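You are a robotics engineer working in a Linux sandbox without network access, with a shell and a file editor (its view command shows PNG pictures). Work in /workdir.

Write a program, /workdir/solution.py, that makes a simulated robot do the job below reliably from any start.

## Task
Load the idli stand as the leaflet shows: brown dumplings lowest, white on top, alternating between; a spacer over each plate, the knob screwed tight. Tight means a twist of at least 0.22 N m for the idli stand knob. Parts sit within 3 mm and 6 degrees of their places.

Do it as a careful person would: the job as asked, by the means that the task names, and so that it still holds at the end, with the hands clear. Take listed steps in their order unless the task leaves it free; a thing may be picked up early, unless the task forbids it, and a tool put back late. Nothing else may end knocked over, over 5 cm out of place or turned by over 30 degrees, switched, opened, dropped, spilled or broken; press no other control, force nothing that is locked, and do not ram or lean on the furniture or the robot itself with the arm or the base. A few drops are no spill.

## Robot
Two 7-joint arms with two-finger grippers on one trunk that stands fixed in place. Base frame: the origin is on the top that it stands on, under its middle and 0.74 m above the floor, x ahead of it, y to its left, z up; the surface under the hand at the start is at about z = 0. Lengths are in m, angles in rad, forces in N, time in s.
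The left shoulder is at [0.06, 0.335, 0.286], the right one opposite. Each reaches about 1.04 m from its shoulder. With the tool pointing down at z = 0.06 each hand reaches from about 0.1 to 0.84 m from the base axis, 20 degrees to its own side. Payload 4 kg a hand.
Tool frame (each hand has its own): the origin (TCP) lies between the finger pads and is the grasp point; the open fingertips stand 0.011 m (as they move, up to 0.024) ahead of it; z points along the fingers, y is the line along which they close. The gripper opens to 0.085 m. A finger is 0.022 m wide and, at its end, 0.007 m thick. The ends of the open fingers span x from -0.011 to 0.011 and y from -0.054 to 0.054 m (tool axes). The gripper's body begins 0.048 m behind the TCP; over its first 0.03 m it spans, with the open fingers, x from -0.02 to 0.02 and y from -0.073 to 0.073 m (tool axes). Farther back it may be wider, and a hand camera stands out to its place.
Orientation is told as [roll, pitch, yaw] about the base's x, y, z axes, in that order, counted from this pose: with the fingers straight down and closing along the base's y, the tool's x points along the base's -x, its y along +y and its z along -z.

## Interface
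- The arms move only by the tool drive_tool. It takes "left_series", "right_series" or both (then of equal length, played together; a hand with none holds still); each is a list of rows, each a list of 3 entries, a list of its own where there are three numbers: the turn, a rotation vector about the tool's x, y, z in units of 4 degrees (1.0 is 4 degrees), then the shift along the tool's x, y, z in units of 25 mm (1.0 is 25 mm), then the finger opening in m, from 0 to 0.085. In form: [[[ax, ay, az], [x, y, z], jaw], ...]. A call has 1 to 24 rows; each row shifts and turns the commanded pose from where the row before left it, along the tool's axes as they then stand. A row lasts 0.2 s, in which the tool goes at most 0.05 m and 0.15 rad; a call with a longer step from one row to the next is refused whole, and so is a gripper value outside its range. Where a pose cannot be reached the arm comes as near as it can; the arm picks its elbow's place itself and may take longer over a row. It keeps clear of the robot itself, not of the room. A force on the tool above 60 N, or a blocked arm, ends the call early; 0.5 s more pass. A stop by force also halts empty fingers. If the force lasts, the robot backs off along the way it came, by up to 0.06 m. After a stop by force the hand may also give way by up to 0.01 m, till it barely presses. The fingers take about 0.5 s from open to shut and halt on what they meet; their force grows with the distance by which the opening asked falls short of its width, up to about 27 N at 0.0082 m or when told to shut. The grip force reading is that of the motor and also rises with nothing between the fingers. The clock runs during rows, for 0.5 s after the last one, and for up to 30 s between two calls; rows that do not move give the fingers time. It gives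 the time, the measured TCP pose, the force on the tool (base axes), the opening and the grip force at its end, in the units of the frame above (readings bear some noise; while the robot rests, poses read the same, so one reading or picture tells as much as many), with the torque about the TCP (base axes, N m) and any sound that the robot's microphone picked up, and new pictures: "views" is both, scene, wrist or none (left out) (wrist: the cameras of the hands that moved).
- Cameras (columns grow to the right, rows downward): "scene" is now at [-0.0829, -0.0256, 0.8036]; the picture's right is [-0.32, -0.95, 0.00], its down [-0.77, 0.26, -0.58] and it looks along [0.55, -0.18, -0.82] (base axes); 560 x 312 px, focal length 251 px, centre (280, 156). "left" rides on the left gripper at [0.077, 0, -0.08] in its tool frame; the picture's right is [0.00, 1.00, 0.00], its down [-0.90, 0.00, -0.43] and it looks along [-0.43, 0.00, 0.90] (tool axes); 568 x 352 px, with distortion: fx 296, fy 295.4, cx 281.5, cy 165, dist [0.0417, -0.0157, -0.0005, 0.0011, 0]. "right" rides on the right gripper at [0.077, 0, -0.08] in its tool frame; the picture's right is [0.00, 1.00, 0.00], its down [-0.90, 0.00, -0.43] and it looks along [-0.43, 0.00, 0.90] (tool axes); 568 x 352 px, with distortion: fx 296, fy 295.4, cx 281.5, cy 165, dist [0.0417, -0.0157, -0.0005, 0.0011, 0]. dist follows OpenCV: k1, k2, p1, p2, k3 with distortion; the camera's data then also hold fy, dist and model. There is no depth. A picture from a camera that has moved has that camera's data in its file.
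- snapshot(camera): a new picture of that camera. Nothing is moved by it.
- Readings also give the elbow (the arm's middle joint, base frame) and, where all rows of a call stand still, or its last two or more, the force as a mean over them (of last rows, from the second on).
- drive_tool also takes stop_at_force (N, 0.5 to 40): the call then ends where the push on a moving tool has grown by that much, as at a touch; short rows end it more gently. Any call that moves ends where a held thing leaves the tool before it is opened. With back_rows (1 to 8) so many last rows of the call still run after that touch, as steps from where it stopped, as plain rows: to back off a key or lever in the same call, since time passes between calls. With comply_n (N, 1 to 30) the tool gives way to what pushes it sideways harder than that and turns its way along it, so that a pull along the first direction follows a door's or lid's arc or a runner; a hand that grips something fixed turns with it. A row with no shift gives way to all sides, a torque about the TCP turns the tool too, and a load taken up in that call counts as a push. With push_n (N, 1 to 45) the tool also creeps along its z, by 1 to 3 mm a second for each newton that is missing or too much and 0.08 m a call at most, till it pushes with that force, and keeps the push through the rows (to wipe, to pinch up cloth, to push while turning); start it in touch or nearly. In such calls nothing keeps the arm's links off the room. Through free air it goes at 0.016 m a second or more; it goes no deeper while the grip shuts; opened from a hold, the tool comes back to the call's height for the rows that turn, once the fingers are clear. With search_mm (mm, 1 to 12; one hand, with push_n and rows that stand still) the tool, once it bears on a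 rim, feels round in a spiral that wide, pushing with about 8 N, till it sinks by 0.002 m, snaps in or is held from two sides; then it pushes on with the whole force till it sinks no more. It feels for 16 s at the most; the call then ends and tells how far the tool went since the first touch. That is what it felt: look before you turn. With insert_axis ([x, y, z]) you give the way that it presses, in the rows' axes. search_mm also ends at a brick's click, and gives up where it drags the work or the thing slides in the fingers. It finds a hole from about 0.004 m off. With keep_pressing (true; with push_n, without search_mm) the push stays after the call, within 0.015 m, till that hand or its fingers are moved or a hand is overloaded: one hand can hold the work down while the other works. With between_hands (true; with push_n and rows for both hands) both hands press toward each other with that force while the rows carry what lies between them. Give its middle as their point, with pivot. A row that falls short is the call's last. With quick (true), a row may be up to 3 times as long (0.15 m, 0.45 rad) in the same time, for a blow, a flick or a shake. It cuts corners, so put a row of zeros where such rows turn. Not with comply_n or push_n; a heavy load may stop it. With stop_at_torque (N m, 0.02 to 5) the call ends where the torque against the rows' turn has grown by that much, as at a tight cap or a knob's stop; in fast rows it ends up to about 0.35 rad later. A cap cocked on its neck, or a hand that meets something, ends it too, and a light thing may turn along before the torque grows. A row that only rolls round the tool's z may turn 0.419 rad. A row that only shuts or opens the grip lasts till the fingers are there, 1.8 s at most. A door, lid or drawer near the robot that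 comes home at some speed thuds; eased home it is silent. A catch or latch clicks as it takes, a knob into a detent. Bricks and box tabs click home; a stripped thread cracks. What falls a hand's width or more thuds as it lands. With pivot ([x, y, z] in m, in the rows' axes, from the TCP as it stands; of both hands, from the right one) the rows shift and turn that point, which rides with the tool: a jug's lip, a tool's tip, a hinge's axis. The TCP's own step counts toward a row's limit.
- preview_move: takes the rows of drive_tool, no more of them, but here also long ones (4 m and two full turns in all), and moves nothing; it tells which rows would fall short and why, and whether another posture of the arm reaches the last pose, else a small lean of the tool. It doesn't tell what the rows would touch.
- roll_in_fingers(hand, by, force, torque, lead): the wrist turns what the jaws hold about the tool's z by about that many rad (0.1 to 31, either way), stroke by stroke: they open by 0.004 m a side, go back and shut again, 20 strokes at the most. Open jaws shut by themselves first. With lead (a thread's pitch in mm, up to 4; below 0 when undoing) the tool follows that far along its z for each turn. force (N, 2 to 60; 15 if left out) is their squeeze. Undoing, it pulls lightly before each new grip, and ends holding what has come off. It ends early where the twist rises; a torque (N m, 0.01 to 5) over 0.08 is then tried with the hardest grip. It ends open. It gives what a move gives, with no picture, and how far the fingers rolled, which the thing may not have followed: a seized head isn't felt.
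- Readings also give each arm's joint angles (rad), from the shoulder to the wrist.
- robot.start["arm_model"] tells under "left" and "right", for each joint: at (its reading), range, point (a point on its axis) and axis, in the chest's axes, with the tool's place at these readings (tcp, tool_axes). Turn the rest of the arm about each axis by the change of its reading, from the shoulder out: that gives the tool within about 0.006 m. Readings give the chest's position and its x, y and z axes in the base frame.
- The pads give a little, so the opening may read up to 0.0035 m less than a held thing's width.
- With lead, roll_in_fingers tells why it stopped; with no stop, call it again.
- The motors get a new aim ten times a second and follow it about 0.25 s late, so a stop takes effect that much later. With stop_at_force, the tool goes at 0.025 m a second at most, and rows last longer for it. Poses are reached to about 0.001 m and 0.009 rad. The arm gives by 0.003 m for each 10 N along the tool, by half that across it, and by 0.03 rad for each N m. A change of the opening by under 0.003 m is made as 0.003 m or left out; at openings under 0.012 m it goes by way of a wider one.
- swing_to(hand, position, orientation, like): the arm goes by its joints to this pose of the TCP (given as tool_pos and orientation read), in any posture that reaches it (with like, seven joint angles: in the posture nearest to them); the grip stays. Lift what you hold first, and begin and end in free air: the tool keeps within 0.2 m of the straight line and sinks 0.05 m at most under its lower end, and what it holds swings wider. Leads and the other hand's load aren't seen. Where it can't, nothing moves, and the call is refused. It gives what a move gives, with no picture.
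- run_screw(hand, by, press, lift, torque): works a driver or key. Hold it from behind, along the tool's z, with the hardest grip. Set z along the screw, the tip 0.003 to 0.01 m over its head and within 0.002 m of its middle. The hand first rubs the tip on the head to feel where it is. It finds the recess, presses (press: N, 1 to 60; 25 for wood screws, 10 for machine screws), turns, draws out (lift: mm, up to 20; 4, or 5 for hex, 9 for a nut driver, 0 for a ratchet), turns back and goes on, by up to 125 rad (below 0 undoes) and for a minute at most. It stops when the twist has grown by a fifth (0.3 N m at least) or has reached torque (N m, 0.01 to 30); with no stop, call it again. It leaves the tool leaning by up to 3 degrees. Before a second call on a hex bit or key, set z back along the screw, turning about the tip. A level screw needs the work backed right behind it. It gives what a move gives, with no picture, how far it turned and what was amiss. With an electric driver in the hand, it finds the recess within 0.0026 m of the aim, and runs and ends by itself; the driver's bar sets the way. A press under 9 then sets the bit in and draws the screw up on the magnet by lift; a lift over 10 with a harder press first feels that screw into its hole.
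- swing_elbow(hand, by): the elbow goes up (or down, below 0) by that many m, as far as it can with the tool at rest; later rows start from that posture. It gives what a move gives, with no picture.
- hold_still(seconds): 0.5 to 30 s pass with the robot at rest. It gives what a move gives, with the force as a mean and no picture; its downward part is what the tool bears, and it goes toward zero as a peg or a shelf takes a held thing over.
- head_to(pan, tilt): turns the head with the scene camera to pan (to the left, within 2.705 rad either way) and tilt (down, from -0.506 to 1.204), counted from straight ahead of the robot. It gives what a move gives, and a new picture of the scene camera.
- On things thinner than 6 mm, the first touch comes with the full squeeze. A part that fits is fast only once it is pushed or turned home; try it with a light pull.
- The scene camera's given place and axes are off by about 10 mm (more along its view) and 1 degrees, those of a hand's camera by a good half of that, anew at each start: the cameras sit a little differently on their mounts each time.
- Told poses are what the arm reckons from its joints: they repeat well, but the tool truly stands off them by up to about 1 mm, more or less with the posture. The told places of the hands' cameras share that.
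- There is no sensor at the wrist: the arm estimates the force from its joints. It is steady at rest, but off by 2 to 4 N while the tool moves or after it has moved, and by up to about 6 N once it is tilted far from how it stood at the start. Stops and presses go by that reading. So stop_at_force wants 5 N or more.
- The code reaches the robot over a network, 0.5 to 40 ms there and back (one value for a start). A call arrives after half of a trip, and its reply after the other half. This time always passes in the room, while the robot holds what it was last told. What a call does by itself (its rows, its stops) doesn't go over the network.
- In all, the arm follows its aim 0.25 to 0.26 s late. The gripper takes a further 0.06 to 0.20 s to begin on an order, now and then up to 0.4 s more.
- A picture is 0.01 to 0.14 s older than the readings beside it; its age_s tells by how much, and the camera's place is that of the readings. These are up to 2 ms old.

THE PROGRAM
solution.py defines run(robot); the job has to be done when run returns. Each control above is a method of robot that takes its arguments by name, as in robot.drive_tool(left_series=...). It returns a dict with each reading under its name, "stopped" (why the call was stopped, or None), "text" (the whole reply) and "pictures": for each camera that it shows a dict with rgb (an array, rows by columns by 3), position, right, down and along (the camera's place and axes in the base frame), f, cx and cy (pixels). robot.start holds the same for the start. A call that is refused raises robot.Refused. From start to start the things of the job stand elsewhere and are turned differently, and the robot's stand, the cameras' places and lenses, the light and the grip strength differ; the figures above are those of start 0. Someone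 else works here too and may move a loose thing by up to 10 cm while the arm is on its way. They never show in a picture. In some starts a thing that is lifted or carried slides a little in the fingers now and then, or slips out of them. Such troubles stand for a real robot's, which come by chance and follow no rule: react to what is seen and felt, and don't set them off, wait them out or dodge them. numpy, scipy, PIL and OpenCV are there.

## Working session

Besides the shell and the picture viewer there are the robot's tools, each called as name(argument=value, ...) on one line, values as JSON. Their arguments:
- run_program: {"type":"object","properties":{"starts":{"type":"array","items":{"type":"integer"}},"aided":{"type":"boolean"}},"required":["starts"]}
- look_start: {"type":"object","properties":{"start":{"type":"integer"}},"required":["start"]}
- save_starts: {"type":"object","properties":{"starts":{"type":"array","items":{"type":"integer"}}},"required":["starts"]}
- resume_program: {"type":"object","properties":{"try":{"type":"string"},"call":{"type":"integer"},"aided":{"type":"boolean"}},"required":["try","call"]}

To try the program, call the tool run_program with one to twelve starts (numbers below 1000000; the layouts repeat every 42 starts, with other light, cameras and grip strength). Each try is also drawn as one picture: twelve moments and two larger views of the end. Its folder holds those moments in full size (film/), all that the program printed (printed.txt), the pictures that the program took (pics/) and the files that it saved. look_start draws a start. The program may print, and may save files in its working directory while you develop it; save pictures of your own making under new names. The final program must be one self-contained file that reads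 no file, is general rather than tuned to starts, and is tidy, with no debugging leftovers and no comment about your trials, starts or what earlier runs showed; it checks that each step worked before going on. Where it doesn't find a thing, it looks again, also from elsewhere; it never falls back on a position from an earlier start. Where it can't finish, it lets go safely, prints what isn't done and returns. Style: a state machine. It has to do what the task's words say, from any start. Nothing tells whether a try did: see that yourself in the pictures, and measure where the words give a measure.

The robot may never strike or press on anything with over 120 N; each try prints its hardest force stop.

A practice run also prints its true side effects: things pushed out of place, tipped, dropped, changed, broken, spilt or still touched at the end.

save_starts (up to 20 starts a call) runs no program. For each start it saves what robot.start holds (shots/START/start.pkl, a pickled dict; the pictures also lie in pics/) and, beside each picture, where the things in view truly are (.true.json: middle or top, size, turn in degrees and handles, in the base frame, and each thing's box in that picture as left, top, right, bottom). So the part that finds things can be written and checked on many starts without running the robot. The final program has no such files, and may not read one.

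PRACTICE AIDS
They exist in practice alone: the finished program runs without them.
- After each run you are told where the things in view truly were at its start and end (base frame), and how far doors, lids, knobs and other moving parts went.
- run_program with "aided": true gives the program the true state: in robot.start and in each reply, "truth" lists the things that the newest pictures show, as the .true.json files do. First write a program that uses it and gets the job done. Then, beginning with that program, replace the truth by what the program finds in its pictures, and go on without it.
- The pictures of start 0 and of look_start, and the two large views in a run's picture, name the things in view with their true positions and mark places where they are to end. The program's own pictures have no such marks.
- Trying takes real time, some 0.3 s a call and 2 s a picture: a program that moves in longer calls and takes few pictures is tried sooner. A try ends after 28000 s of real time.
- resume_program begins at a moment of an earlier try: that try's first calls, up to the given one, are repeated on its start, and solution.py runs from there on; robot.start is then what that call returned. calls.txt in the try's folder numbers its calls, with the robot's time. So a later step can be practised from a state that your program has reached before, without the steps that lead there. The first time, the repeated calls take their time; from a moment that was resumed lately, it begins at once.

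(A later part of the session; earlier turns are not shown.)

```bash
cd /workdir/src; sed -n 470,923p m_job.py
```

```text
    def sight_part(self, view, part):
        """A loose part as a picture from just above shows it, or None."""
        world = self.world
        if part is world.stand:
            return world.follow_stand(view) and part
        if part.upset:
            pointing = bearing((0, 0), part.axes[:, 2])
            return attitude([view], part, [(part.tilt, pointing + off * DEG) for off in (0, -7, 7)])
        accept = (lambda sighting: in_place(sighting, part)) if world.on_stand(part) else confirmed
        sighting = find_near(view, part, STANDING, accept, [other for other in world.things() if other is not part])
        if sighting is None and part.kind is BROWN and world.fallen:
            return attitude([view], part, [(0.0, 0.0)])
        return sighting and sighting.thing

    def pick(self):
        """Looks at the part from above, takes it and lifts it."""
        world, plan = self.world, self.plan
        part, kind, planned = plan.part, plan.part.kind, plan.part.at.copy()
        self.travel(plan.side, plan.pick_joints)
        hand = self.hand
        view = hand.look()
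        seen = self.sight_part(view, part)
        if seen is None:
            self.forget(part)
            self.observe(view)
            raise Trouble(f"the {kind.name} is not where it was")
        part.at, part.axes, part.credit = seen.at, seen.axes, 2
        if gap(part.at, planned) > 0.012 and not world.plate_under(part) and not world.on_stand(part):
            part.at[2] += world.ground(part.middle) - part.bottom
            part.doubt = world.fallen and bool(kind.rests)
        self.observe(view)
        free = world.approaches(plan.side, part, plan.pick_lean, np.array([plan.pick_heading]),
                                world.around(plan.side, world.mounted() if kind is STAND else [part]))
        if gap(part.at, planned) > 0.012 or not np.isfinite(free.cost).any():
            raise Trouble(f"the way down to the {kind.name} has to be planned anew")
        grip = world.grip(part, plan.pick_heading, plan.pick_lean)
        hand.opening = kind.clear
        hand.move(grip + world.hover(part), tool_axes(plan.pick_heading, plan.pick_lean))
        hand.reach(grip + PLUMB_WAY * UP)
        hand.reach(grip, step=0.008, stop_at_force=7)
        self.take_hold(hand, kind, part.upset, part.upset and plan.place_lean == plan.pick_lean)
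        hand.load = part.seen_from(*hand.pose)
        hand.load.at[1] -= hand.load.middle[1]
        self.fumbles = 0
        if part in world.loose:
            world.loose.remove(part)
        if kind is STAND:
            hand.rise(0.01)
            return State.SET_DOWN
        self.withdraw(part)
        return State.CARRY

    def withdraw(self, part):
        """Goes up from the grip on a part, with it or without."""
        grip, hover = self.hand.aim[0], self.world.hover(part)
        for offset in [PLUMB_WAY * UP, hover] if hover[:2].any() else [hover]:
            self.hand.move(grip + offset, step=0.015)

    @staticmethod
    def take_hold(hand, kind, toppled=False, askew=False):
        """Shuts the fingers on a part. The light hold on an upright dumpling may not be felt; a picture will tell."""
        if kind not in DUMPLINGS:
            hand.grip(0.0)
            held = abs(hand.width - kind.width) < (0.011 if askew else 0.004)
        elif toppled:
            held = hand.close_in((0.034, 0.033, 0.032, 0.031, 0.030, 0.029), FIRM_HOLD)
        else:
            held = hand.close_in((0.034, 0.034, 0.033), SOFT_HOLD)
        if not held and (toppled or kind not in DUMPLINGS):
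            raise Trouble(f"the fingers did not shut on the {kind.name}")

    def check_load(self, view):
        """Measures how the part sits in the fingers; False if it is not seen there."""
        hand, kind = self.hand, self.hand.load.kind
        if kind not in DUMPLINGS and abs(hand.width - kind.width) > 0.004:
            return False
        hand.load.at[1] -= hand.load.middle[1]      # the fingers centre what they hold
        along = turn(2, bearing((0, 0), hand.pose[1][:, 1]))
        shifts = {PLATE: (0.003, 0.003), SPACER: (0.002, 0), KNOB: (0.0007, 0.004)}.get(kind, (0.001, 0.002))
        ways = freedom((0.0005, *shifts), (0.05, 0.02, 0.02) if kind is PLATE else (), along)
        top_face = ring(SPACER.radius, SPACER.height, 72) if kind is SPACER and not hand.held.upset else None
        fits = [fit(hand.close_up(view.picture), hand.held, ways, reach, top_face) for reach in (0.003, 0.008)]
        near, far = (sighting.support if in_fingers(sighting) else 0.0 for sighting in fits)
        sighting, support = (fits[1], far) if not near or far > near + 0.12 else (fits[0], near)
        if not support or kind in DUMPLINGS and support < 0.8 and not hand.feels_load():
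            return False
        hand.load = sighting.thing.seen_from(*hand.pose)
        return True

    def peek(self):
        """Looks past the held part, whether the stand is still where it was."""
        world, hand, top = self.world, self.hand, self.world.top()
        leans = self.plan.place_lean / DEG - np.array([15, 30] if hand.load.kind is PLATE else [0, 15])
        options = [(cost + 0.3 * travel_cost(joints, hand.joints) + 0.6 * travel_cost(joints, self.plan.place_joints),
                    joints) for sight in PAST_LOAD for distance in (0.33, 0.40)
                   for cost, joints in world.viewpoints(hand.side, top.middle, distance, leans, sight, hand.balls())]
        for _ in range(2):
            if not options:
                break
            best = min(options, key=itemgetter(0))[1]
            options = [option for option in options if travel_cost(option[1], best) > 0.5]
            if self.try_travel(hand.side, best):
                view = hand.look()
                view.cover(hand.held.place(1.05 * hand.held.skin(24)))
                self.astray = world.follow_stand(view, slack=0.009) is None
                if not self.astray:
                    break
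        if self.astray:
            raise Trouble("the stand is not where it was")

    def carry(self):
        """Brings the part over its place, and looks at both."""
        hand, kind = self.hand, self.hand.load.kind
        if kind is STAND:
            return State.SET_DOWN
        if self.plan.part.upset and not hand.feels_load():
            raise Trouble(f"the {kind.name} slipped")
        if self.building() and (kind is PLATE or self.astray):
            self.peek()
        if self.building() and gap(self.goal().at, self.plan.goal.at) > 0.008 and not self.aim_anew(self.goal()):
            return State.PUT_BACK
        self.travel(hand.side, self.plan.place_joints)
        if self.plan.goal.doubt:
            return State.SET_DOWN
        self.unsure = self.building()
        if kind is KNOB and self.building():
            hand.roll(np.pi - hand.roll_left(-1))
        view = hand.look()
        if not self.check_load(view):
            raise Trouble(f"the {kind.name} does not sit in the fingers as it did")
        if not self.building():
            return State.SET_DOWN
        if kind is not PLATE:
            view.cover(hand.held.place(1.1 * hand.held.skin(24)))
            self.expect_stand(view)
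        return State.SCREW if kind is KNOB else State.FILL if kind in DUMPLINGS else State.THREAD

    def present(self, goal, z, **options):
        """Holds the part level over a goal, with its base at height z."""
        hand, part = self.hand, self.hand.held
        axes = Rotation.align_vectors([UP], [part.axes[:, 2]])[0].as_matrix() @ hand.pose[1]
        if self.world.keyed(goal):
            axes = turn(2, wrap(goal.yaw - hand.load.carried_to(np.zeros(3), axes).yaw, 90 * DEG)) @ axes
        hand.reach(at_height(goal.at, z), axes, hand.load.at, **options)

    def headroom(self, goal):
        """How far the hand may go down, over a goal, till the held part or the fingers are just short of a touch."""
        hand = self.hand
        position, axes = hand.pose
        fingers = position[2] - finger_drop(goal.kind, np.arccos(min(-axes[2, 2], 1)))
        return min(hand.held.bottom - goal.at[2] - 0.002, fingers - self.world.deck(goal))

    def let_go(self, opening):
        """Opens the fingers and goes up from the part."""
        hand, part = self.hand, self.hand.held
        hand.load = None
        hand.grip(opening)
        self.withdraw(part)
        hand.grip(0.085)

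    def feel_for_rod(self, goal):
        """Dabs the held part down, each time where the rod is likeliest, until it passes the rod's shoulder."""
        hand = self.hand
        offsets = level_grid((0, 0), 0.004, 0.00025)
        chance = 1 / (1 + (np.linalg.norm(offsets, axis=-1) / 0.0015) ** 2) ** 2
        for _ in range(24):
            best = offsets.reshape(-1, 3)[ndimage.gaussian_filter(chance, 1.5, mode="constant").argmax()]
            self.present(Thing(goal.kind, goal.at + best, goal.axes), ROD_TOP + 0.005)
            hand.rise(-0.032, step=0.005, stop_at_force=5)
            miss = np.linalg.norm(offsets - at_height(hand.held.at - goal.at, 0), axis=-1)
            if hand.held.at[2] > (ROD_TOP + ROD_SHOULDER) / 2:
                chance *= 1 - 0.9 * np.exp(-(miss / 0.0012) ** 4)
            else:
                chance *= (1 - 0.85 * np.exp(-(miss / 0.0006) ** 4)) * (0.05 + np.exp(-(miss / 0.0018) ** 4))
                if hand.held.at[2] > ROD_SHOULDER - 0.007:
                    hand.nudge_down(8)
                if hand.held.at[2] < ROD_SHOULDER - 0.007:
                    return
            hand.rise(ROD_TOP + 0.005 - hand.held.at[2])
        raise Trouble(f"the {goal.kind.name} does not find the rod")

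    def thread(self):
        """Lowers a plate or a spacer down the rod until it rests."""
        hand, goal = self.hand, self.goal()
        self.feel_for_rod(goal)
        for _ in range(5):
            hand.rise(goal.at[2] - 0.006 - hand.held.at[2], step=0.006, stop_at_force=6)
            stuck_at = hand.held.at[2]
            if stuck_at < goal.at[2] + 0.003:
                break
            hand.nudge_down(10)
            if hand.held.at[2] > stuck_at - 0.003:
                if stuck_at < goal.at[2] + 0.009:
                    break
                hand.rise(0.004)
        else:
            raise Trouble(f"the {goal.kind.name} does not go down the rod")
        self.let_go(goal.kind.clear)
        return State.CHECK

    def fill(self):
        """Puts a dumpling into its well, after a close look at the plate."""
        hand, goal, top = self.hand, self.goal(), self.world.top()
        self.present(goal, goal.at[2] + 0.025)
        view = hand.look()
        view.cover(hand.held.place(1.1 * hand.held.skin(24)))
        cover_rod(view, self.world.stand)
        sighting = fit(view, top, STACKED, 0.003)
        if sighting and len(sighting.holes) >= 3:
            well = well_of(sighting.thing, self.step.well)
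            if gap(well, goal.at) < 0.004:
                goal.at[:2] = well[:2]
        self.present(goal, hand.held.at[2] - self.headroom(goal), step=0.006, within=0.0005)
        self.let_go(0.044)
        return State.CHECK

    def screw(self):
        """Sets the knob on the rod and gives it the first turn, after which it has to bear a light pull.

        A second look, half a turn from the first one, evens out the camera's error.
        """
        hand, first = self.hand, self.goal().at
        hand.roll(-hand.roll_left(-1))
        view = hand.look()
        view.cover(hand.held.place(1.1 * hand.held.skin(24)))
        self.expect_stand(view)
        middle = (first + self.goal().at) / 2
        if gap(first, middle) > 0.004:
            raise Trouble("the stand is not where it was")
        self.present(Thing(KNOB, middle), ROD_TOP + 0.006, within=0.0004)
        in_the_air, stroke = hand.bears, hand.roll_left(1)
        hand.rise(-0.014, step=0.003, stop_at_force=6)
        hand.press_down(6)
        hand.roll(stroke, step=0.3, push_n=6)
        if not hand.is_held_down(in_the_air):
            self.fumbles = MOST_FUMBLES     # a knob that is cocked in the fingers has to be taken anew
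            raise Trouble("the knob did not catch the thread")
        hand.load, self.free_run = None, KNOB_RUN - stroke
        return State.RUN_DOWN

    def knob_grip(self):
        """Where the tool holds the knob on the rod."""
        return self.goal().at + 0.004 * UP + grip_offset(KNOB, 0.0, 0.0)

    def wind_back(self):
        """Lets go of the knob, and turns the hand back round it for another stroke."""
        hand = self.hand
        hand.move(hand.pose[0])
        hand.grip(KNOB.clear)
        hand.roll(-hand.roll_left(-1))
        hand.reach(self.knob_grip(), tool_axes(bearing((0, 0), hand.pose[1][:, 0]), 0.0), within=0.001)

    def run_down(self):
        """Gives the knob one long stroke, as long as it is sure to run free."""
        self.wind_back()
        self.take_hold(self.hand, KNOB)
        self.hand.press_down(5)
        stroke = min(self.hand.roll_left(1), self.free_run)
        self.free_run -= stroke
        stopped = self.hand.roll(stroke, step=0.2, stop_at_torque=0.5)
        return State.TIGHTEN if stopped or self.free_run < 1 else State.RUN_DOWN

    def tighten(self):
        """Turns the knob on in short steps till it seats, then in shorter ones till its twist measures tight.

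        Single readings are noisy and their zero drifts, so their means are set against one with open fingers.
        """
        if np.linalg.norm(self.hand.pose[0] - self.knob_grip()) > 0.02:
            self.travel(self.plan.side, self.plan.place_joints)
            self.expect_stand(self.hand.look())
            self.hand.reach(self.knob_grip() + 0.035 * UP)
        hand, twist = self.hand, 0.0
        for share in PRESS_SHARES * 10:
            self.wind_back()
            zero = np.mean([hand.twist_after(angle) for angle in (0.025, -0.025) * 5])
            self.take_hold(hand, KNOB)
            hand.press_down(share * float(hand.reading("grasp_force")))
            if twist < SEAT_TWIST:
                twists = [0.0] * 3
                while twist < SEAT_TWIST and hand.roll_left(1) > 0.2:
                    twists.append(hand.twist_after(0.1) - zero)
                    twist = np.mean(twists[-3:])
            else:
                twist = np.mean([hand.twist_after(0.025) for _ in range(8)]) - zero
                if twist > TIGHT_TWIST:
                    break
        else:
            raise Trouble("the knob does not get tight")
        hand.roll(0.1)      # for a margin
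        self.tight = True
        hand.move(hand.pose[0])
        hand.grip(KNOB.clear)
        hand.rise(0.07)
        hand.grip(0.085)
        return State.CHECK

    def sight_goal(self, view):
        """The present step's part at its place in a picture, or None."""
        world, kind = self.world, self.step.kind
        if kind is PLATE:
            return world.follow_stand(view, self.goal())
        if world.follow_stand(view) is None:
            return None
        if kind in DUMPLINGS:
            cover_rod(view, world.stand)
        goal = self.goal()
        if kind is KNOB and not self.tight:
            goal.at[2] += 0.004
        sighting = fit(view, goal, STANDING if kind in DUMPLINGS else STACKED, 0.006)
        return sighting if in_place(sighting, goal) else None

    def check(self):
        """Looks whether the present step's part sits in its place; from elsewhere too, if it does not show."""
        world, kind = self.world, self.step.kind
        fresh, self.unsure = self.unsure, False
        views = chain([self.hand.look()] if fresh else [],
                      (self.look_at(self.goal().at, distance, [self.hand.side], leans)
                       for distance, leans in ((0.22, (20, 40)), (0.28, (0, 40)), (0.40, (20, 40, 60)))))
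        for view in filter(None, views):
            sighting = self.sight_goal(view)
            if sighting:
                break
        else:
            self.hints.append(world.stand.at)
            world.fallen = True
            raise Trouble(f"{self.step} is not seen in its place")
        if kind is KNOB and not self.tight:
            self.unsure = True
            return State.TIGHTEN
        part, goal = sighting.thing, self.goal()
        if kind in DUMPLINGS and fresh and (world.fallen or self.fumbles) and pleats(view, part) < 0.3:
            world.loose.append(Thing(kind, part.at, doubt=True))
            return State.CHOOSE
        if kind in DUMPLINGS and gap(part.at, goal.at) > self.snug() or world.keyed(goal) and (
                abs(wrap(part.yaw - goal.yaw, 90 * DEG)) > 3 * DEG):
            world.loose.append(Thing(kind, at_height(part.at, goal.at[2]), turn(2, part.yaw)))
            raise Trouble(f"{self.step} has to be set right")
        world.stack.append(Thing(kind, goal.at, turn(2, part.yaw)))
        self.placed[self.step] = world.stack[-1]
        self.tries, self.review_due = 0, self.redone < MOST_REDONE
        self.observe(view)
        return State.CHOOSE

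    def review(self):
        """Looks whether the top plate's dumplings still sit well, and takes back the steps of those that do not."""
        world, side, top = self.world, self.hand.side, self.world.top()
        self.review_due = False
        offsets = {step: [] for step, part in self.placed.items()
                   if part.kind in DUMPLINGS and world.plate_under(part) is top}
        choices = [joints for cost, joints in world.viewpoints(side, top.middle, 0.24, (20, 5, 35)) if cost < 7]
        views = filter(world.follow_stand, self.tour(side, choices))
        doubted = []
        for limit, view in zip(STILL_SNUG, views):
            cover_rod(view, world.stand)
            for part in world.stack:
                if part.kind in (SPACER, KNOB) and part.at[2] > top.at[2]:
                    view.cover(part.place(1.05 * part.skin(24)))
            for step, seen in offsets.items():
                goal = self.goal(step)
                sighting = fit(view, goal, STANDING, 0.006)
                if in_place(sighting, goal) and sighting.shown > 0.7:
                    seen.append((sighting.thing.at - goal.at)[:2])
            doubted = [step for step, seen in offsets.items() if not seen or np.hypot(*np.mean(seen, 0)) > limit]
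            if not doubted:
                break
        for step in doubted:
            part = self.placed.pop(step)
            world.stack.remove(part)
            world.loose.append(Thing(part.kind, part.at, doubt=True))
        self.redone += len(doubted)
        if doubted:
            world.fallen = True
            raise Trouble(f"{doubted[0]} no longer sits well")
        return State.CHOOSE

    # ------------------------------------------------------------ when it goes otherwise

    def recover(self):
        """Gets the hand clear, and finds out whether it still has its part."""
        world, hand = self.world, self.hand
        hand.aim = hand.pose
        self.fumbles += 1
        if not hand.load:
            hand.grip(max(hand.opening, hand.width + 0.012) if hand.width < 0.07 else 0.085)
        near = world.stand and gap(hand.pose[0], world.stand.at) < 0.15
        height = max((ROD_TOP + 0.07 if near else 0.12) - hand.pose[0][2], 0.01)
        if hand.rise(height, step=0.015, stop_at_force=10) and hand.load:
            self.let_go(hand.load.kind.clear)
        if hand.load and not self.check_load(hand.look()):
            self.fumbles += 1
            if not hand.feels_load():
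                self.hints += [self.plan.part.at, hand.held.at]
                hand.load, world.fallen, self.review_due = None, True, self.redone < MOST_REDONE
        if hand.load:
            return State.CARRY if self.fumbles < MOST_FUMBLES else State.PUT_BACK
        hand.grip(0.085)
        return State.CHECK if self.unsure else State.CHOOSE

    def put_back(self):
        """Takes a part that cannot go on to its goal to a free place, where it can be taken anew."""
        part = self.plan.part
        for point in self.world.free_spots(part, part.at, 30)[self.tries // 3:]:
            goal = Thing(part.kind, point, doubt=bool(part.kind.rests))
            if self.aim_anew(goal) and self.try_travel(self.hand.side, self.plan.place_joints):
                self.unsure = False
                return State.SET_DOWN
        raise Trouble(f"there is no place to put the {part.kind.name} down")

    def set_down(self):
        """Puts the held part on the table or on the tray."""
        world, hand, goal = self.world, self.hand, self.plan.goal
        if goal.doubt or goal.kind in DUMPLINGS:
            hand.reach(goal.at + 0.05 * UP, point=hand.load.middle, within=0.002)
            hand.rise(-self.headroom(goal), step=0.005, stop_at_force=6)
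        else:
            above = 0.01 if goal.kind is STAND else 0.03
            self.present(goal, goal.at[2] + above)
            hand.rise(-above - 0.008, step=0.004, stop_at_force=5)
        self.let_go(goal.kind.clear)
        if goal.kind is STAND:
            world.shift_stand(world.stand.at, goal.at)
        else:
            goal.credit = 2
            world.loose.append(goal)
        self.observe(hand.look())
        self.transfers += 1
        return State.CHOOSE if self.transfers < MOST_TRANSFERS else State.GIVE_UP

    def finish(self):
        self.park(self.hand)
        print("The idli stand is loaded and its knob is tight.")
        return State.END

    def give_up(self):
        """Sets down what is in the hand, gets clear and tells what is left."""
        print("Not done:", ", ".join(str(step) for step in RECIPE if step not in self.placed) or "the last look")
        hand = self.hand
        hand.aim = hand.pose
        with suppress(*SETBACKS):
            if hand.load and hand.load.kind is not STAND:
                hand.rise(max(ROD_TOP + 0.01 - hand.held.bottom, 0.005), step=0.015, stop_at_force=10)
                self.put_back()
                self.set_down()
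        with suppress(Trouble):
            if hand.load:
                hand.rise(-hand.held.bottom, step=0.006, stop_at_force=5)
        hand.load = None
        hand.grip(min(hand.width + 0.02, 0.085))
        hand.move(at_height(hand.pose[0], max(hand.pose[0][2], ROD_TOP + 0.09)))
        return State.END


def run(robot):
    Job(robot).run()
```

```bash
cd /workdir/src; cat k_rig.py g_plan.py
```

```text
# ---------------------------------------------------------------- moving and looking

ARM_GIVE = 0.0006           # m by which the commanded pose leads the tool for each N of push
SOFT_HOLD = 0.45            # N of grip force that empty fingers at rest do not read
FIRM_HOLD = 1.2             # N of grip force that hold a dumpling however it lies
MOTOR_RUNS = 4.0            # N of grip force that moving fingers may read
STILL = (np.zeros(3), np.zeros(3))


class Trouble(Exception):
    """A step did not go as planned; the state machine looks again and tries anew."""


SETBACKS = (Trouble, ValueError, cv2.error)     # a fit to a hopeless picture may end in a numeric error


def finger_hulls(opening):
    """Corner points, in the tool frame, of convex pieces that cover the fingers in a picture."""
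    tip, half = fingertip(opening), opening / 2
    pad = [(x, half + y, tip - z) for x in (-0.0115, 0.0115) for y in (-0.0005, 0.008) for z in (-0.0005, 0.04)]
    link = [(x, y, z) for x in (-0.015, 0.015) for y, z in (
        (half + 0.002, tip - 0.022), (half + 0.016, tip - 0.018), (0.075, -0.055), (half + 0.002, -0.06))]
    return [np.array(piece) * (1, side, 1) for piece in (pad, link) for side in (-1, 1)]


class Hand:
    """One arm with its gripper and camera."""

    def __init__(self, rig, side):
        self.rig, self.side = rig, side
        self.arm = Arm(rig.robot.start, side)
        self.mount = None       # the correction of the camera's told pose, once measured
        self.load = None        # the part that it holds, in the tool frame
        self.opening = 0.085
        self.aim = self.pose

    def reading(self, name):
        return np.array(self.rig.state[f"{self.side}_{name}"], float)

    @property
    def pose(self):
        return self.reading("tool_pos"), axes_from_angles(self.reading("orientation"))

    @property
    def joints(self):
        return self.reading("joint angles")

    @property
    def width(self):
        return float(self.reading("width"))

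    @property
    def bears(self):
        """The downward force on the tool."""
        return -self.reading("ft_force")[2]

    @property
    def held(self):
        """The part that it holds, in the base frame."""
        return self.load.carried_to(*self.pose)

    def feels_load(self):
        """Whether the fingers press on something."""
        if self.load.kind in DUMPLINGS:
            return self.squeeze(self.opening)
        return self.width > 0.005 and self.reading("grasp_force") > 10

    def balls(self):
        return np.vstack([hand_balls(self.width)] + ([self.load.balls()] if self.load else []))

    def play(self, rows, **options):
        """Drives rows of (turn, shift) in tool axes; returns why they were stopped, or None."""
        series = [[np.divide(spin, 4 * DEG).tolist(), np.divide(shift, 0.025).tolist(), self.opening]
                  for spin, shift in rows]
        stopped = None
        while series and not stopped:
            stopped = self.rig.call("drive_tool", **{f"{self.side}_series": series[:24]}, **options)["stopped"]
            series = series[24:]
        if stopped and self.load and "left the tool" in stopped:
            self.aim = self.pose
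            raise Trouble(f"the {self.load.kind.name} slipped")
        return stopped

    def move(self, position, axes=None, step=0.025, **options):
        """Goes straight to a pose. Returns why the move was stopped, or None."""
        start, start_axes = self.aim
        axes = start_axes if axes is None else axes
        spin = rotation_vector(start_axes.T @ axes)
        count = max(1, int(np.ceil(max(np.linalg.norm(position - start) / step, np.linalg.norm(spin) / 0.1))))
        stopped = self.play([(spin / count, (position - start) / count @ start_axes @ rotation(spin * i / count))
                             for i in range(count)], **options)
        there = np.linalg.norm(self.pose[0] - position) < 0.004 and not stopped
        self.aim = (np.array(position), axes) if there else self.pose
        return stopped

    def rise(self, height, **options):
        return self.move(self.aim[0] + height * UP, **options)

    def reach(self, target, axes=None, point=np.zeros(3), within=0.0006, **options):
        """Brings a point of the tool frame to a target, and corrects what the readings show to be left."""
        axes = self.aim[1] if axes is None else axes
        stopped = self.move(target - axes @ point, axes, **options)
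        for tolerance in (0.012, 0.006, 0.004):
            error = target - self.pose[0] - self.pose[1] @ point
            if stopped or np.linalg.norm(error) > tolerance:
                raise Trouble(f"the {self.side} hand did not get there ({stopped or 'it fell short'})")
            if np.abs(error).max() < within:
                break
            stopped = self.move(self.aim[0] + 0.8 * error)

    def grip(self, opening):
        self.opening = float(opening)
        self.play([STILL] * 2)

    def squeeze(self, opening, least=SOFT_HOLD):
        """Closes on something soft and gives the fingers time to come to rest; whether they then feel it."""
        self.opening = opening
        forces = []
        for count in (8, 2, 2, 2, 2):
            forces = [] if self.play([STILL] * count) else forces + [self.reading("grasp_force")]
            if len(forces) > 1 and least < max(forces) and max(forces[-2:]) < MOTOR_RUNS:
                return True
        return len(forces) > 2 and min(forces) > least

    def close_in(self, openings, least):
        """Tries these openings on something soft, by steps that cannot crush it, till the fingers feel it."""
        for opening in openings:
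            self.grip(0.041)
            self.grip(0.0375)
            if self.squeeze(opening, least):
                return True
        return False

    def roll(self, angle, step=0.4, **options):
        """Turns about the tool's z, with any push built up first. Returns whether a rising twist stopped it."""
        count = int(np.ceil(abs(angle) / step))
        push = options.get("push_n", 0)
        still = [STILL] * (4 if push else 0)
        stopped = self.play(still + [(angle / count * UP, np.zeros(3)) for _ in range(count)], **options)
        position, axes = self.pose
        self.aim = (position if stopped else position + ARM_GIVE * push * axes[:, 2] if push else self.aim[0]), axes
        return bool(stopped) and "torque" in stopped

    def twist_after(self, angle):
        """Turns a little about the tool's z, and reads the torque about the upright that the tool then bears."""
        self.roll(angle)
        return self.reading("wrist_torque")[2]

    def roll_left(self, direction):
        """How far the wrist can still roll that way (+1 or -1) about the tool's z."""
        ends = np.sort(self.arm.limits[6] * self.arm.sign[6] * direction)
        return ends[1] - 0.15 - self.joints[6] * self.arm.sign[6] * direction

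    def press_down(self, force):
        self.play([STILL] * 4, push_n=force, insert_axis=(-UP @ self.pose[1]).tolist())
        self.aim = self.pose[0] - ARM_GIVE * force * UP, self.aim[1]

    def nudge_down(self, force):
        """Presses down for a moment, then eases off."""
        before = self.pose[0][2]
        self.press_down(force)
        if self.pose[0][2] < before - 0.003:
            self.aim = self.pose[0], self.aim[1]
        else:
            self.rise(ARM_GIVE * force)

    def is_held_down(self, in_the_air):
        """Whether what the fingers hold resists a light pull; `in_the_air` is what the tool bears when it does not."""
        for _ in range(5):
            self.rise(0.003)
            if self.bears > in_the_air + 7:
                self.rise(-0.003)
                return True
        return False

    def swing(self, joints, splits=2):
        """Goes to a posture by the joints; in halves where the whole is refused."""
        position, axes = self.arm.forward(joints)[:2]
        try:
            reply = self.rig.call("swing_to", hand=self.side, position=position.tolist(),
                                  orientation=angles_from_axes(axes).tolist(), like=joints.tolist())
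        except Trouble:
            if not splits:
                raise
            for stop in ((self.joints + joints) / 2, joints):
                self.swing(stop, splits - 1)
            return
        self.aim = position, axes
        if reply["stopped"] or np.linalg.norm(self.pose[0] - position) > 0.008:
            self.aim = self.pose
            raise Trouble(f"the {self.side} arm's swing was stopped ({reply['stopped']})")

    def look(self):
        view = self.close_up(self.rig.robot.snapshot(camera=self.side)["pictures"][self.side])
        return self.rig.masked(view, self)

    def close_up(self, picture):
        """A picture of this hand's camera, in which only the fingers count as being in the way."""
        view, (position, axes) = View(picture, self.mount), self.pose
        for piece in finger_hulls(self.width):
            view.cover(position + piece @ axes.T)
        return view


class Rig:
    """The robot: its two hands, its head and its latest readings."""

    def __init__(self, robot):
        self.robot = robot
        self.state = robot.start
        self.hands = {side: Hand(self, side) for side in SIDES}

    def call(self, name, **arguments):
        try:
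            self.state = getattr(self.robot, name)(**arguments)
        except self.robot.Refused as refusal:
            raise Trouble(f"{name} was refused ({refusal})") from None
        return self.state

    def masked(self, view, carrier=None):
        """Marks where the robot itself shows in a picture taken by a hand or by the head."""
        view.cover(np.vstack([ring(TRUNK_FOOT[2], z, 16) for z in (0, TRUNK_FOOT[3])]))
        view.cover(TRUNK_BRACKET.world([(*corner * TRUNK_BRACKET.size, z) for z in (TRUNK_FOOT[3], BRACKET_TOP)
                                        for corner in np.array(list(product((-0.5, 0.5), repeat=2)))]))
        view.hide(np.array([(MAST_AT + MAST_SLOPE * z, 0, z, MAST_RADIUS) for z in np.arange(BRACKET_TOP, 0.7, 0.025)]))
        for hand in self.hands.values():
            view.hide(np.array([(*hand.arm.shoulder[:2], z, 0.05) for z in np.arange(0.02, 0.32, 0.04)]))
            if hand is not carrier:
                view.hide(hand.arm.balls(hand.joints, hand_balls(hand.width)))
        return view

    def look_from_head(self, pan, tilt):
        return self.masked(View(self.call("head_to", pan=pan, tilt=tilt)["pictures"]["scene"]))


# ---------------------------------------------------------------- obstacles and planning

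LINK_PADDING = 0.015        # by how much the links' balls are wider than the links


class Obstacles:
    """The table's top, upright cylinders, convex solids and balls."""

    def __init__(self):
        self.posts, self.solids, self.balls = [], [], []

    def add_solid(self, patch, faces, margin):
        """A convex solid from (outward normal, point on the face) pairs in a patch's frame."""
        normals = np.array([np.divide(n, np.linalg.norm(n)) for n, _ in faces]) @ turn(2, patch.heading).T
        points = patch.world([point for _, point in faces])
        self.solids.append((normals, (normals * points).sum(1) + margin))

    def add_box(self, patch, top, margin, lean=0.0, bottom=-1.0):
        """A box over a patch; its face on the -y side leans back by `lean` over its height."""
        x, y = patch.size / 2
        self.add_solid(patch, [((1, 0, 0), (x, 0, 0)), ((-1, 0, 0), (-x, 0, 0)),
                               ((0, 1, 0), (0, y, 0)), ((0, -top, lean), (0, -y, 0)),
                               ((0, 0, 1), (0, 0, top)), ((0, 0, -1), (0, 0, bottom))], margin)

    def clearance(self, balls, posts=()):
        """The least distance of any of the balls (..., n, 4) from the obstacles and further posts."""
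        balls = np.asarray(balls, np.float32)
        x, y, z = balls[..., 0], balls[..., 1], balls[..., 2]
        least = z.copy()
        for px, py, radius, top in np.array(self.posts + list(posts), np.float32).reshape(-1, 4):
            aside, above = np.hypot(x - px, y - py) - radius, z - top
            outside = np.hypot(np.maximum(aside, 0), np.maximum(above, 0))
            least = np.minimum(least, outside + np.minimum(np.maximum(aside, above), 0))
        for normals, offsets in self.solids:
            least = np.minimum(least, np.max([balls[..., :3] @ n - d for n, d in zip(normals, offsets)], 0))
        for bx, by, bz, radius in np.array(self.balls, np.float32).reshape(-1, 4):
            least = np.minimum(least, np.sqrt((x - bx) ** 2 + (y - by) ** 2 + (z - bz) ** 2) - radius)
        return np.nan_to_num((least - balls[..., 3]).min(-1), nan=-1.0)


def own_column(arm):
    """The arm's fixed lower part, which its hand has to keep off."""
    return [(*arm.shoulder[:2], 0.060, 0.20), (*arm.shoulder[:2], 0.066, arm.shoulder[2] + 0.06)]


def arm_clearance(arm, obstacles, joints, hand):
    position, axes, elbow, wrist = arm.forward(joints)
    return np.minimum(obstacles.clearance(arm.link_balls(elbow, wrist)) + LINK_PADDING,
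                      obstacles.clearance(carried(hand, position, axes), own_column(arm)))


@dataclass
class Postures:
    """For each of some tool paths and each wrist branch, the best way for an arm to follow it."""
    cost: np.ndarray        # (paths, 2); inf where there is none
    joints: np.ndarray      # (paths, 2, 7) at the last point of the path


def postures(arm, obstacles, points, axes, hand, room=0.002):
    """Rates straight tool paths, given as points (paths, n, 3) with fixed tool axes (paths, 3, 3)."""
    twists, flips = np.array([0, 0.35, -0.35, 0.7, -0.7, 1.1, -1.1]), np.array([1, -1])
    joints = arm.inverse(points[:, None, None], axes[:, None, None, None],
                         twists[:, None], flips[:, None, None])
    slack = arm.slack(joints).min(-1)
    with np.errstate(invalid="ignore"):
        jump = np.abs(np.diff(joints, axis=-2)).max((-1, -2), initial=0)
        fine = (slack > 0.1) & (jump < 0.8)
    cost = np.full(fine.shape, np.inf)
    paths = np.flatnonzero(fine.any((1, 2)))
    if len(paths):
        spare = np.full(len(points), -1.0)
        spare[paths] = obstacles.clearance(carried(hand, points[paths], axes[paths, None]),
                                           own_column(arm)).min(-1)
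        fine &= (spare > room)[:, None, None]
        path, _, twist = np.nonzero(fine)
        good = joints[fine]
        links = obstacles.clearance(arm.link_balls(*arm.forward(good)[2:])).min(-1, initial=1)

        def short(value, enough):
            return np.maximum(0, 1 - value / enough) ** 2

        cost[fine] = np.where(links < 0.005, np.inf, (
            3 * short(slack[fine], 0.5) + 3 * short(good[..., 3].min(-1), 0.8)
            + 2 * short(np.abs(good[..., 5]).min(-1), 0.45) + 3 * short(spare[path], 0.015)
            + 3 * short(np.pi - np.abs(good[..., 0]).max(-1), 1.4) + 2 * short(links, 0.06)
            + 0.4 * twists[twist] ** 2 + 0.5 * jump[fine]))
    best = cost.argmin(-1)[..., None]
    return Postures(np.take_along_axis(cost, best, -1)[..., 0],
                    np.take_along_axis(joints[..., -1, :], best[..., None], -2)[..., 0, :])


def finite(costs):
    """Costs in which those of impossible postures are infinite, rather than undefined."""
    return np.where(np.isnan(costs), np.inf, costs)


def travel_cost(a, b):
    """A measure for the swing between two sets of joint angles."""
    return np.sqrt((((a - b) * [1.5, 1.5, 1.2, 1.0, 0.7, 0.7, 0.4]) ** 2).sum(-1))


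def joint_line(a, b, step=0.035):
    return np.linspace(a, b, 2 + int(travel_cost(a, b) / step))


def route(arm, obstacles, start, goal, hand, upright=None):
    """Joint angles to swing through from start to goal, or None.

    With `upright`, a direction in the tool frame, that direction is kept pointing roughly up.
    """
    ends = arm_clearance(arm, obstacles, np.array([start, goal]), hand)

    def passable(joints):
        need = np.minimum(margin, np.minimum(ends[0] - 0.002 + 0.04 * travel_cost(joints, start),
                                             ends[1] - 0.002 + 0.04 * travel_cost(joints, goal)))
        fine = arm_clearance(arm, obstacles, joints, hand) > need
        return fine if upright is None else fine & ((arm.forward(joints)[1] @ upright)[:, 2] > np.cos(tilt))

    def joined(a, b):
        line = joint_line(a, b)[1:]
        return passable(line[::6]).all() and passable(line).all()

    def raised(joints):
        position, axes = arm.forward(joints)[:2]
        inward = np.r_[(arm.shoulder - position)[:2], 0]
        shifts = np.array([rise * UP + share * inward for rise in (0.06, 0.13, 0.22) for share in (0, 0.2, -0.2)])
        return arm.inverse(position + shifts, axes, joints[2] * arm.sign[2], np.sign(joints[5]))

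    random = np.random.default_rng(0)
    for tilt, margin, count, spread in ((20 * DEG, 0.022, 150, 0.25), (45 * DEG, 0.018, 300, 0.5),
                                        (np.pi, 0.014, 500, 0.9)):
        if not passable(np.array([start, goal])).all():
            continue
        between = start + random.random((count, 1)) * (goal - start) + random.normal(0, spread, (count, 7))
        nodes = np.vstack([raised(start), raised(goal), between])
        nodes = nodes[arm.slack(nodes) > 0.1]
        nodes = np.vstack([start, goal, nodes[passable(nodes)][:70]])
        lengths = travel_cost(nodes[:, None], nodes[None]) + 0.3
        checked = set()
        for _ in range(250):
            distance, before = dijkstra(lengths, indices=1, return_predecessors=True)
            if not np.isfinite(distance[0]):
                break
            path = [0]
            while path[-1] != 1:
                path.append(before[path[-1]])
            for a, b in zip(path, path[1:]):
                if (a, b) not in checked and not joined(nodes[a], nodes[b]):
                    lengths[a, b] = lengths[b, a] = np.inf
                    break
                checked.add((a, b))
            else:
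                return [stop for a, b in zip(path, path[1:]) for stop in short_swings(arm, nodes[a], nodes[b])]
    return None


def short_swings(arm, a, b):
    """Splits a swing until the tool stays close to the straight line in each part."""
    path = arm.forward(np.linspace(a, b, 11))[0]
    stray = np.linalg.norm(path - np.linspace(path[0], path[-1], 11), axis=1).max()
    sag = min(path[0, 2], path[-1, 2]) - path[:, 2].min()
    if stray < 0.11 and sag < 0.03 and np.abs(a - b).max() < 2.6:
        return [b]
    return short_swings(arm, a, (a + b) / 2) + short_swings(arm, (a + b) / 2, b)
```

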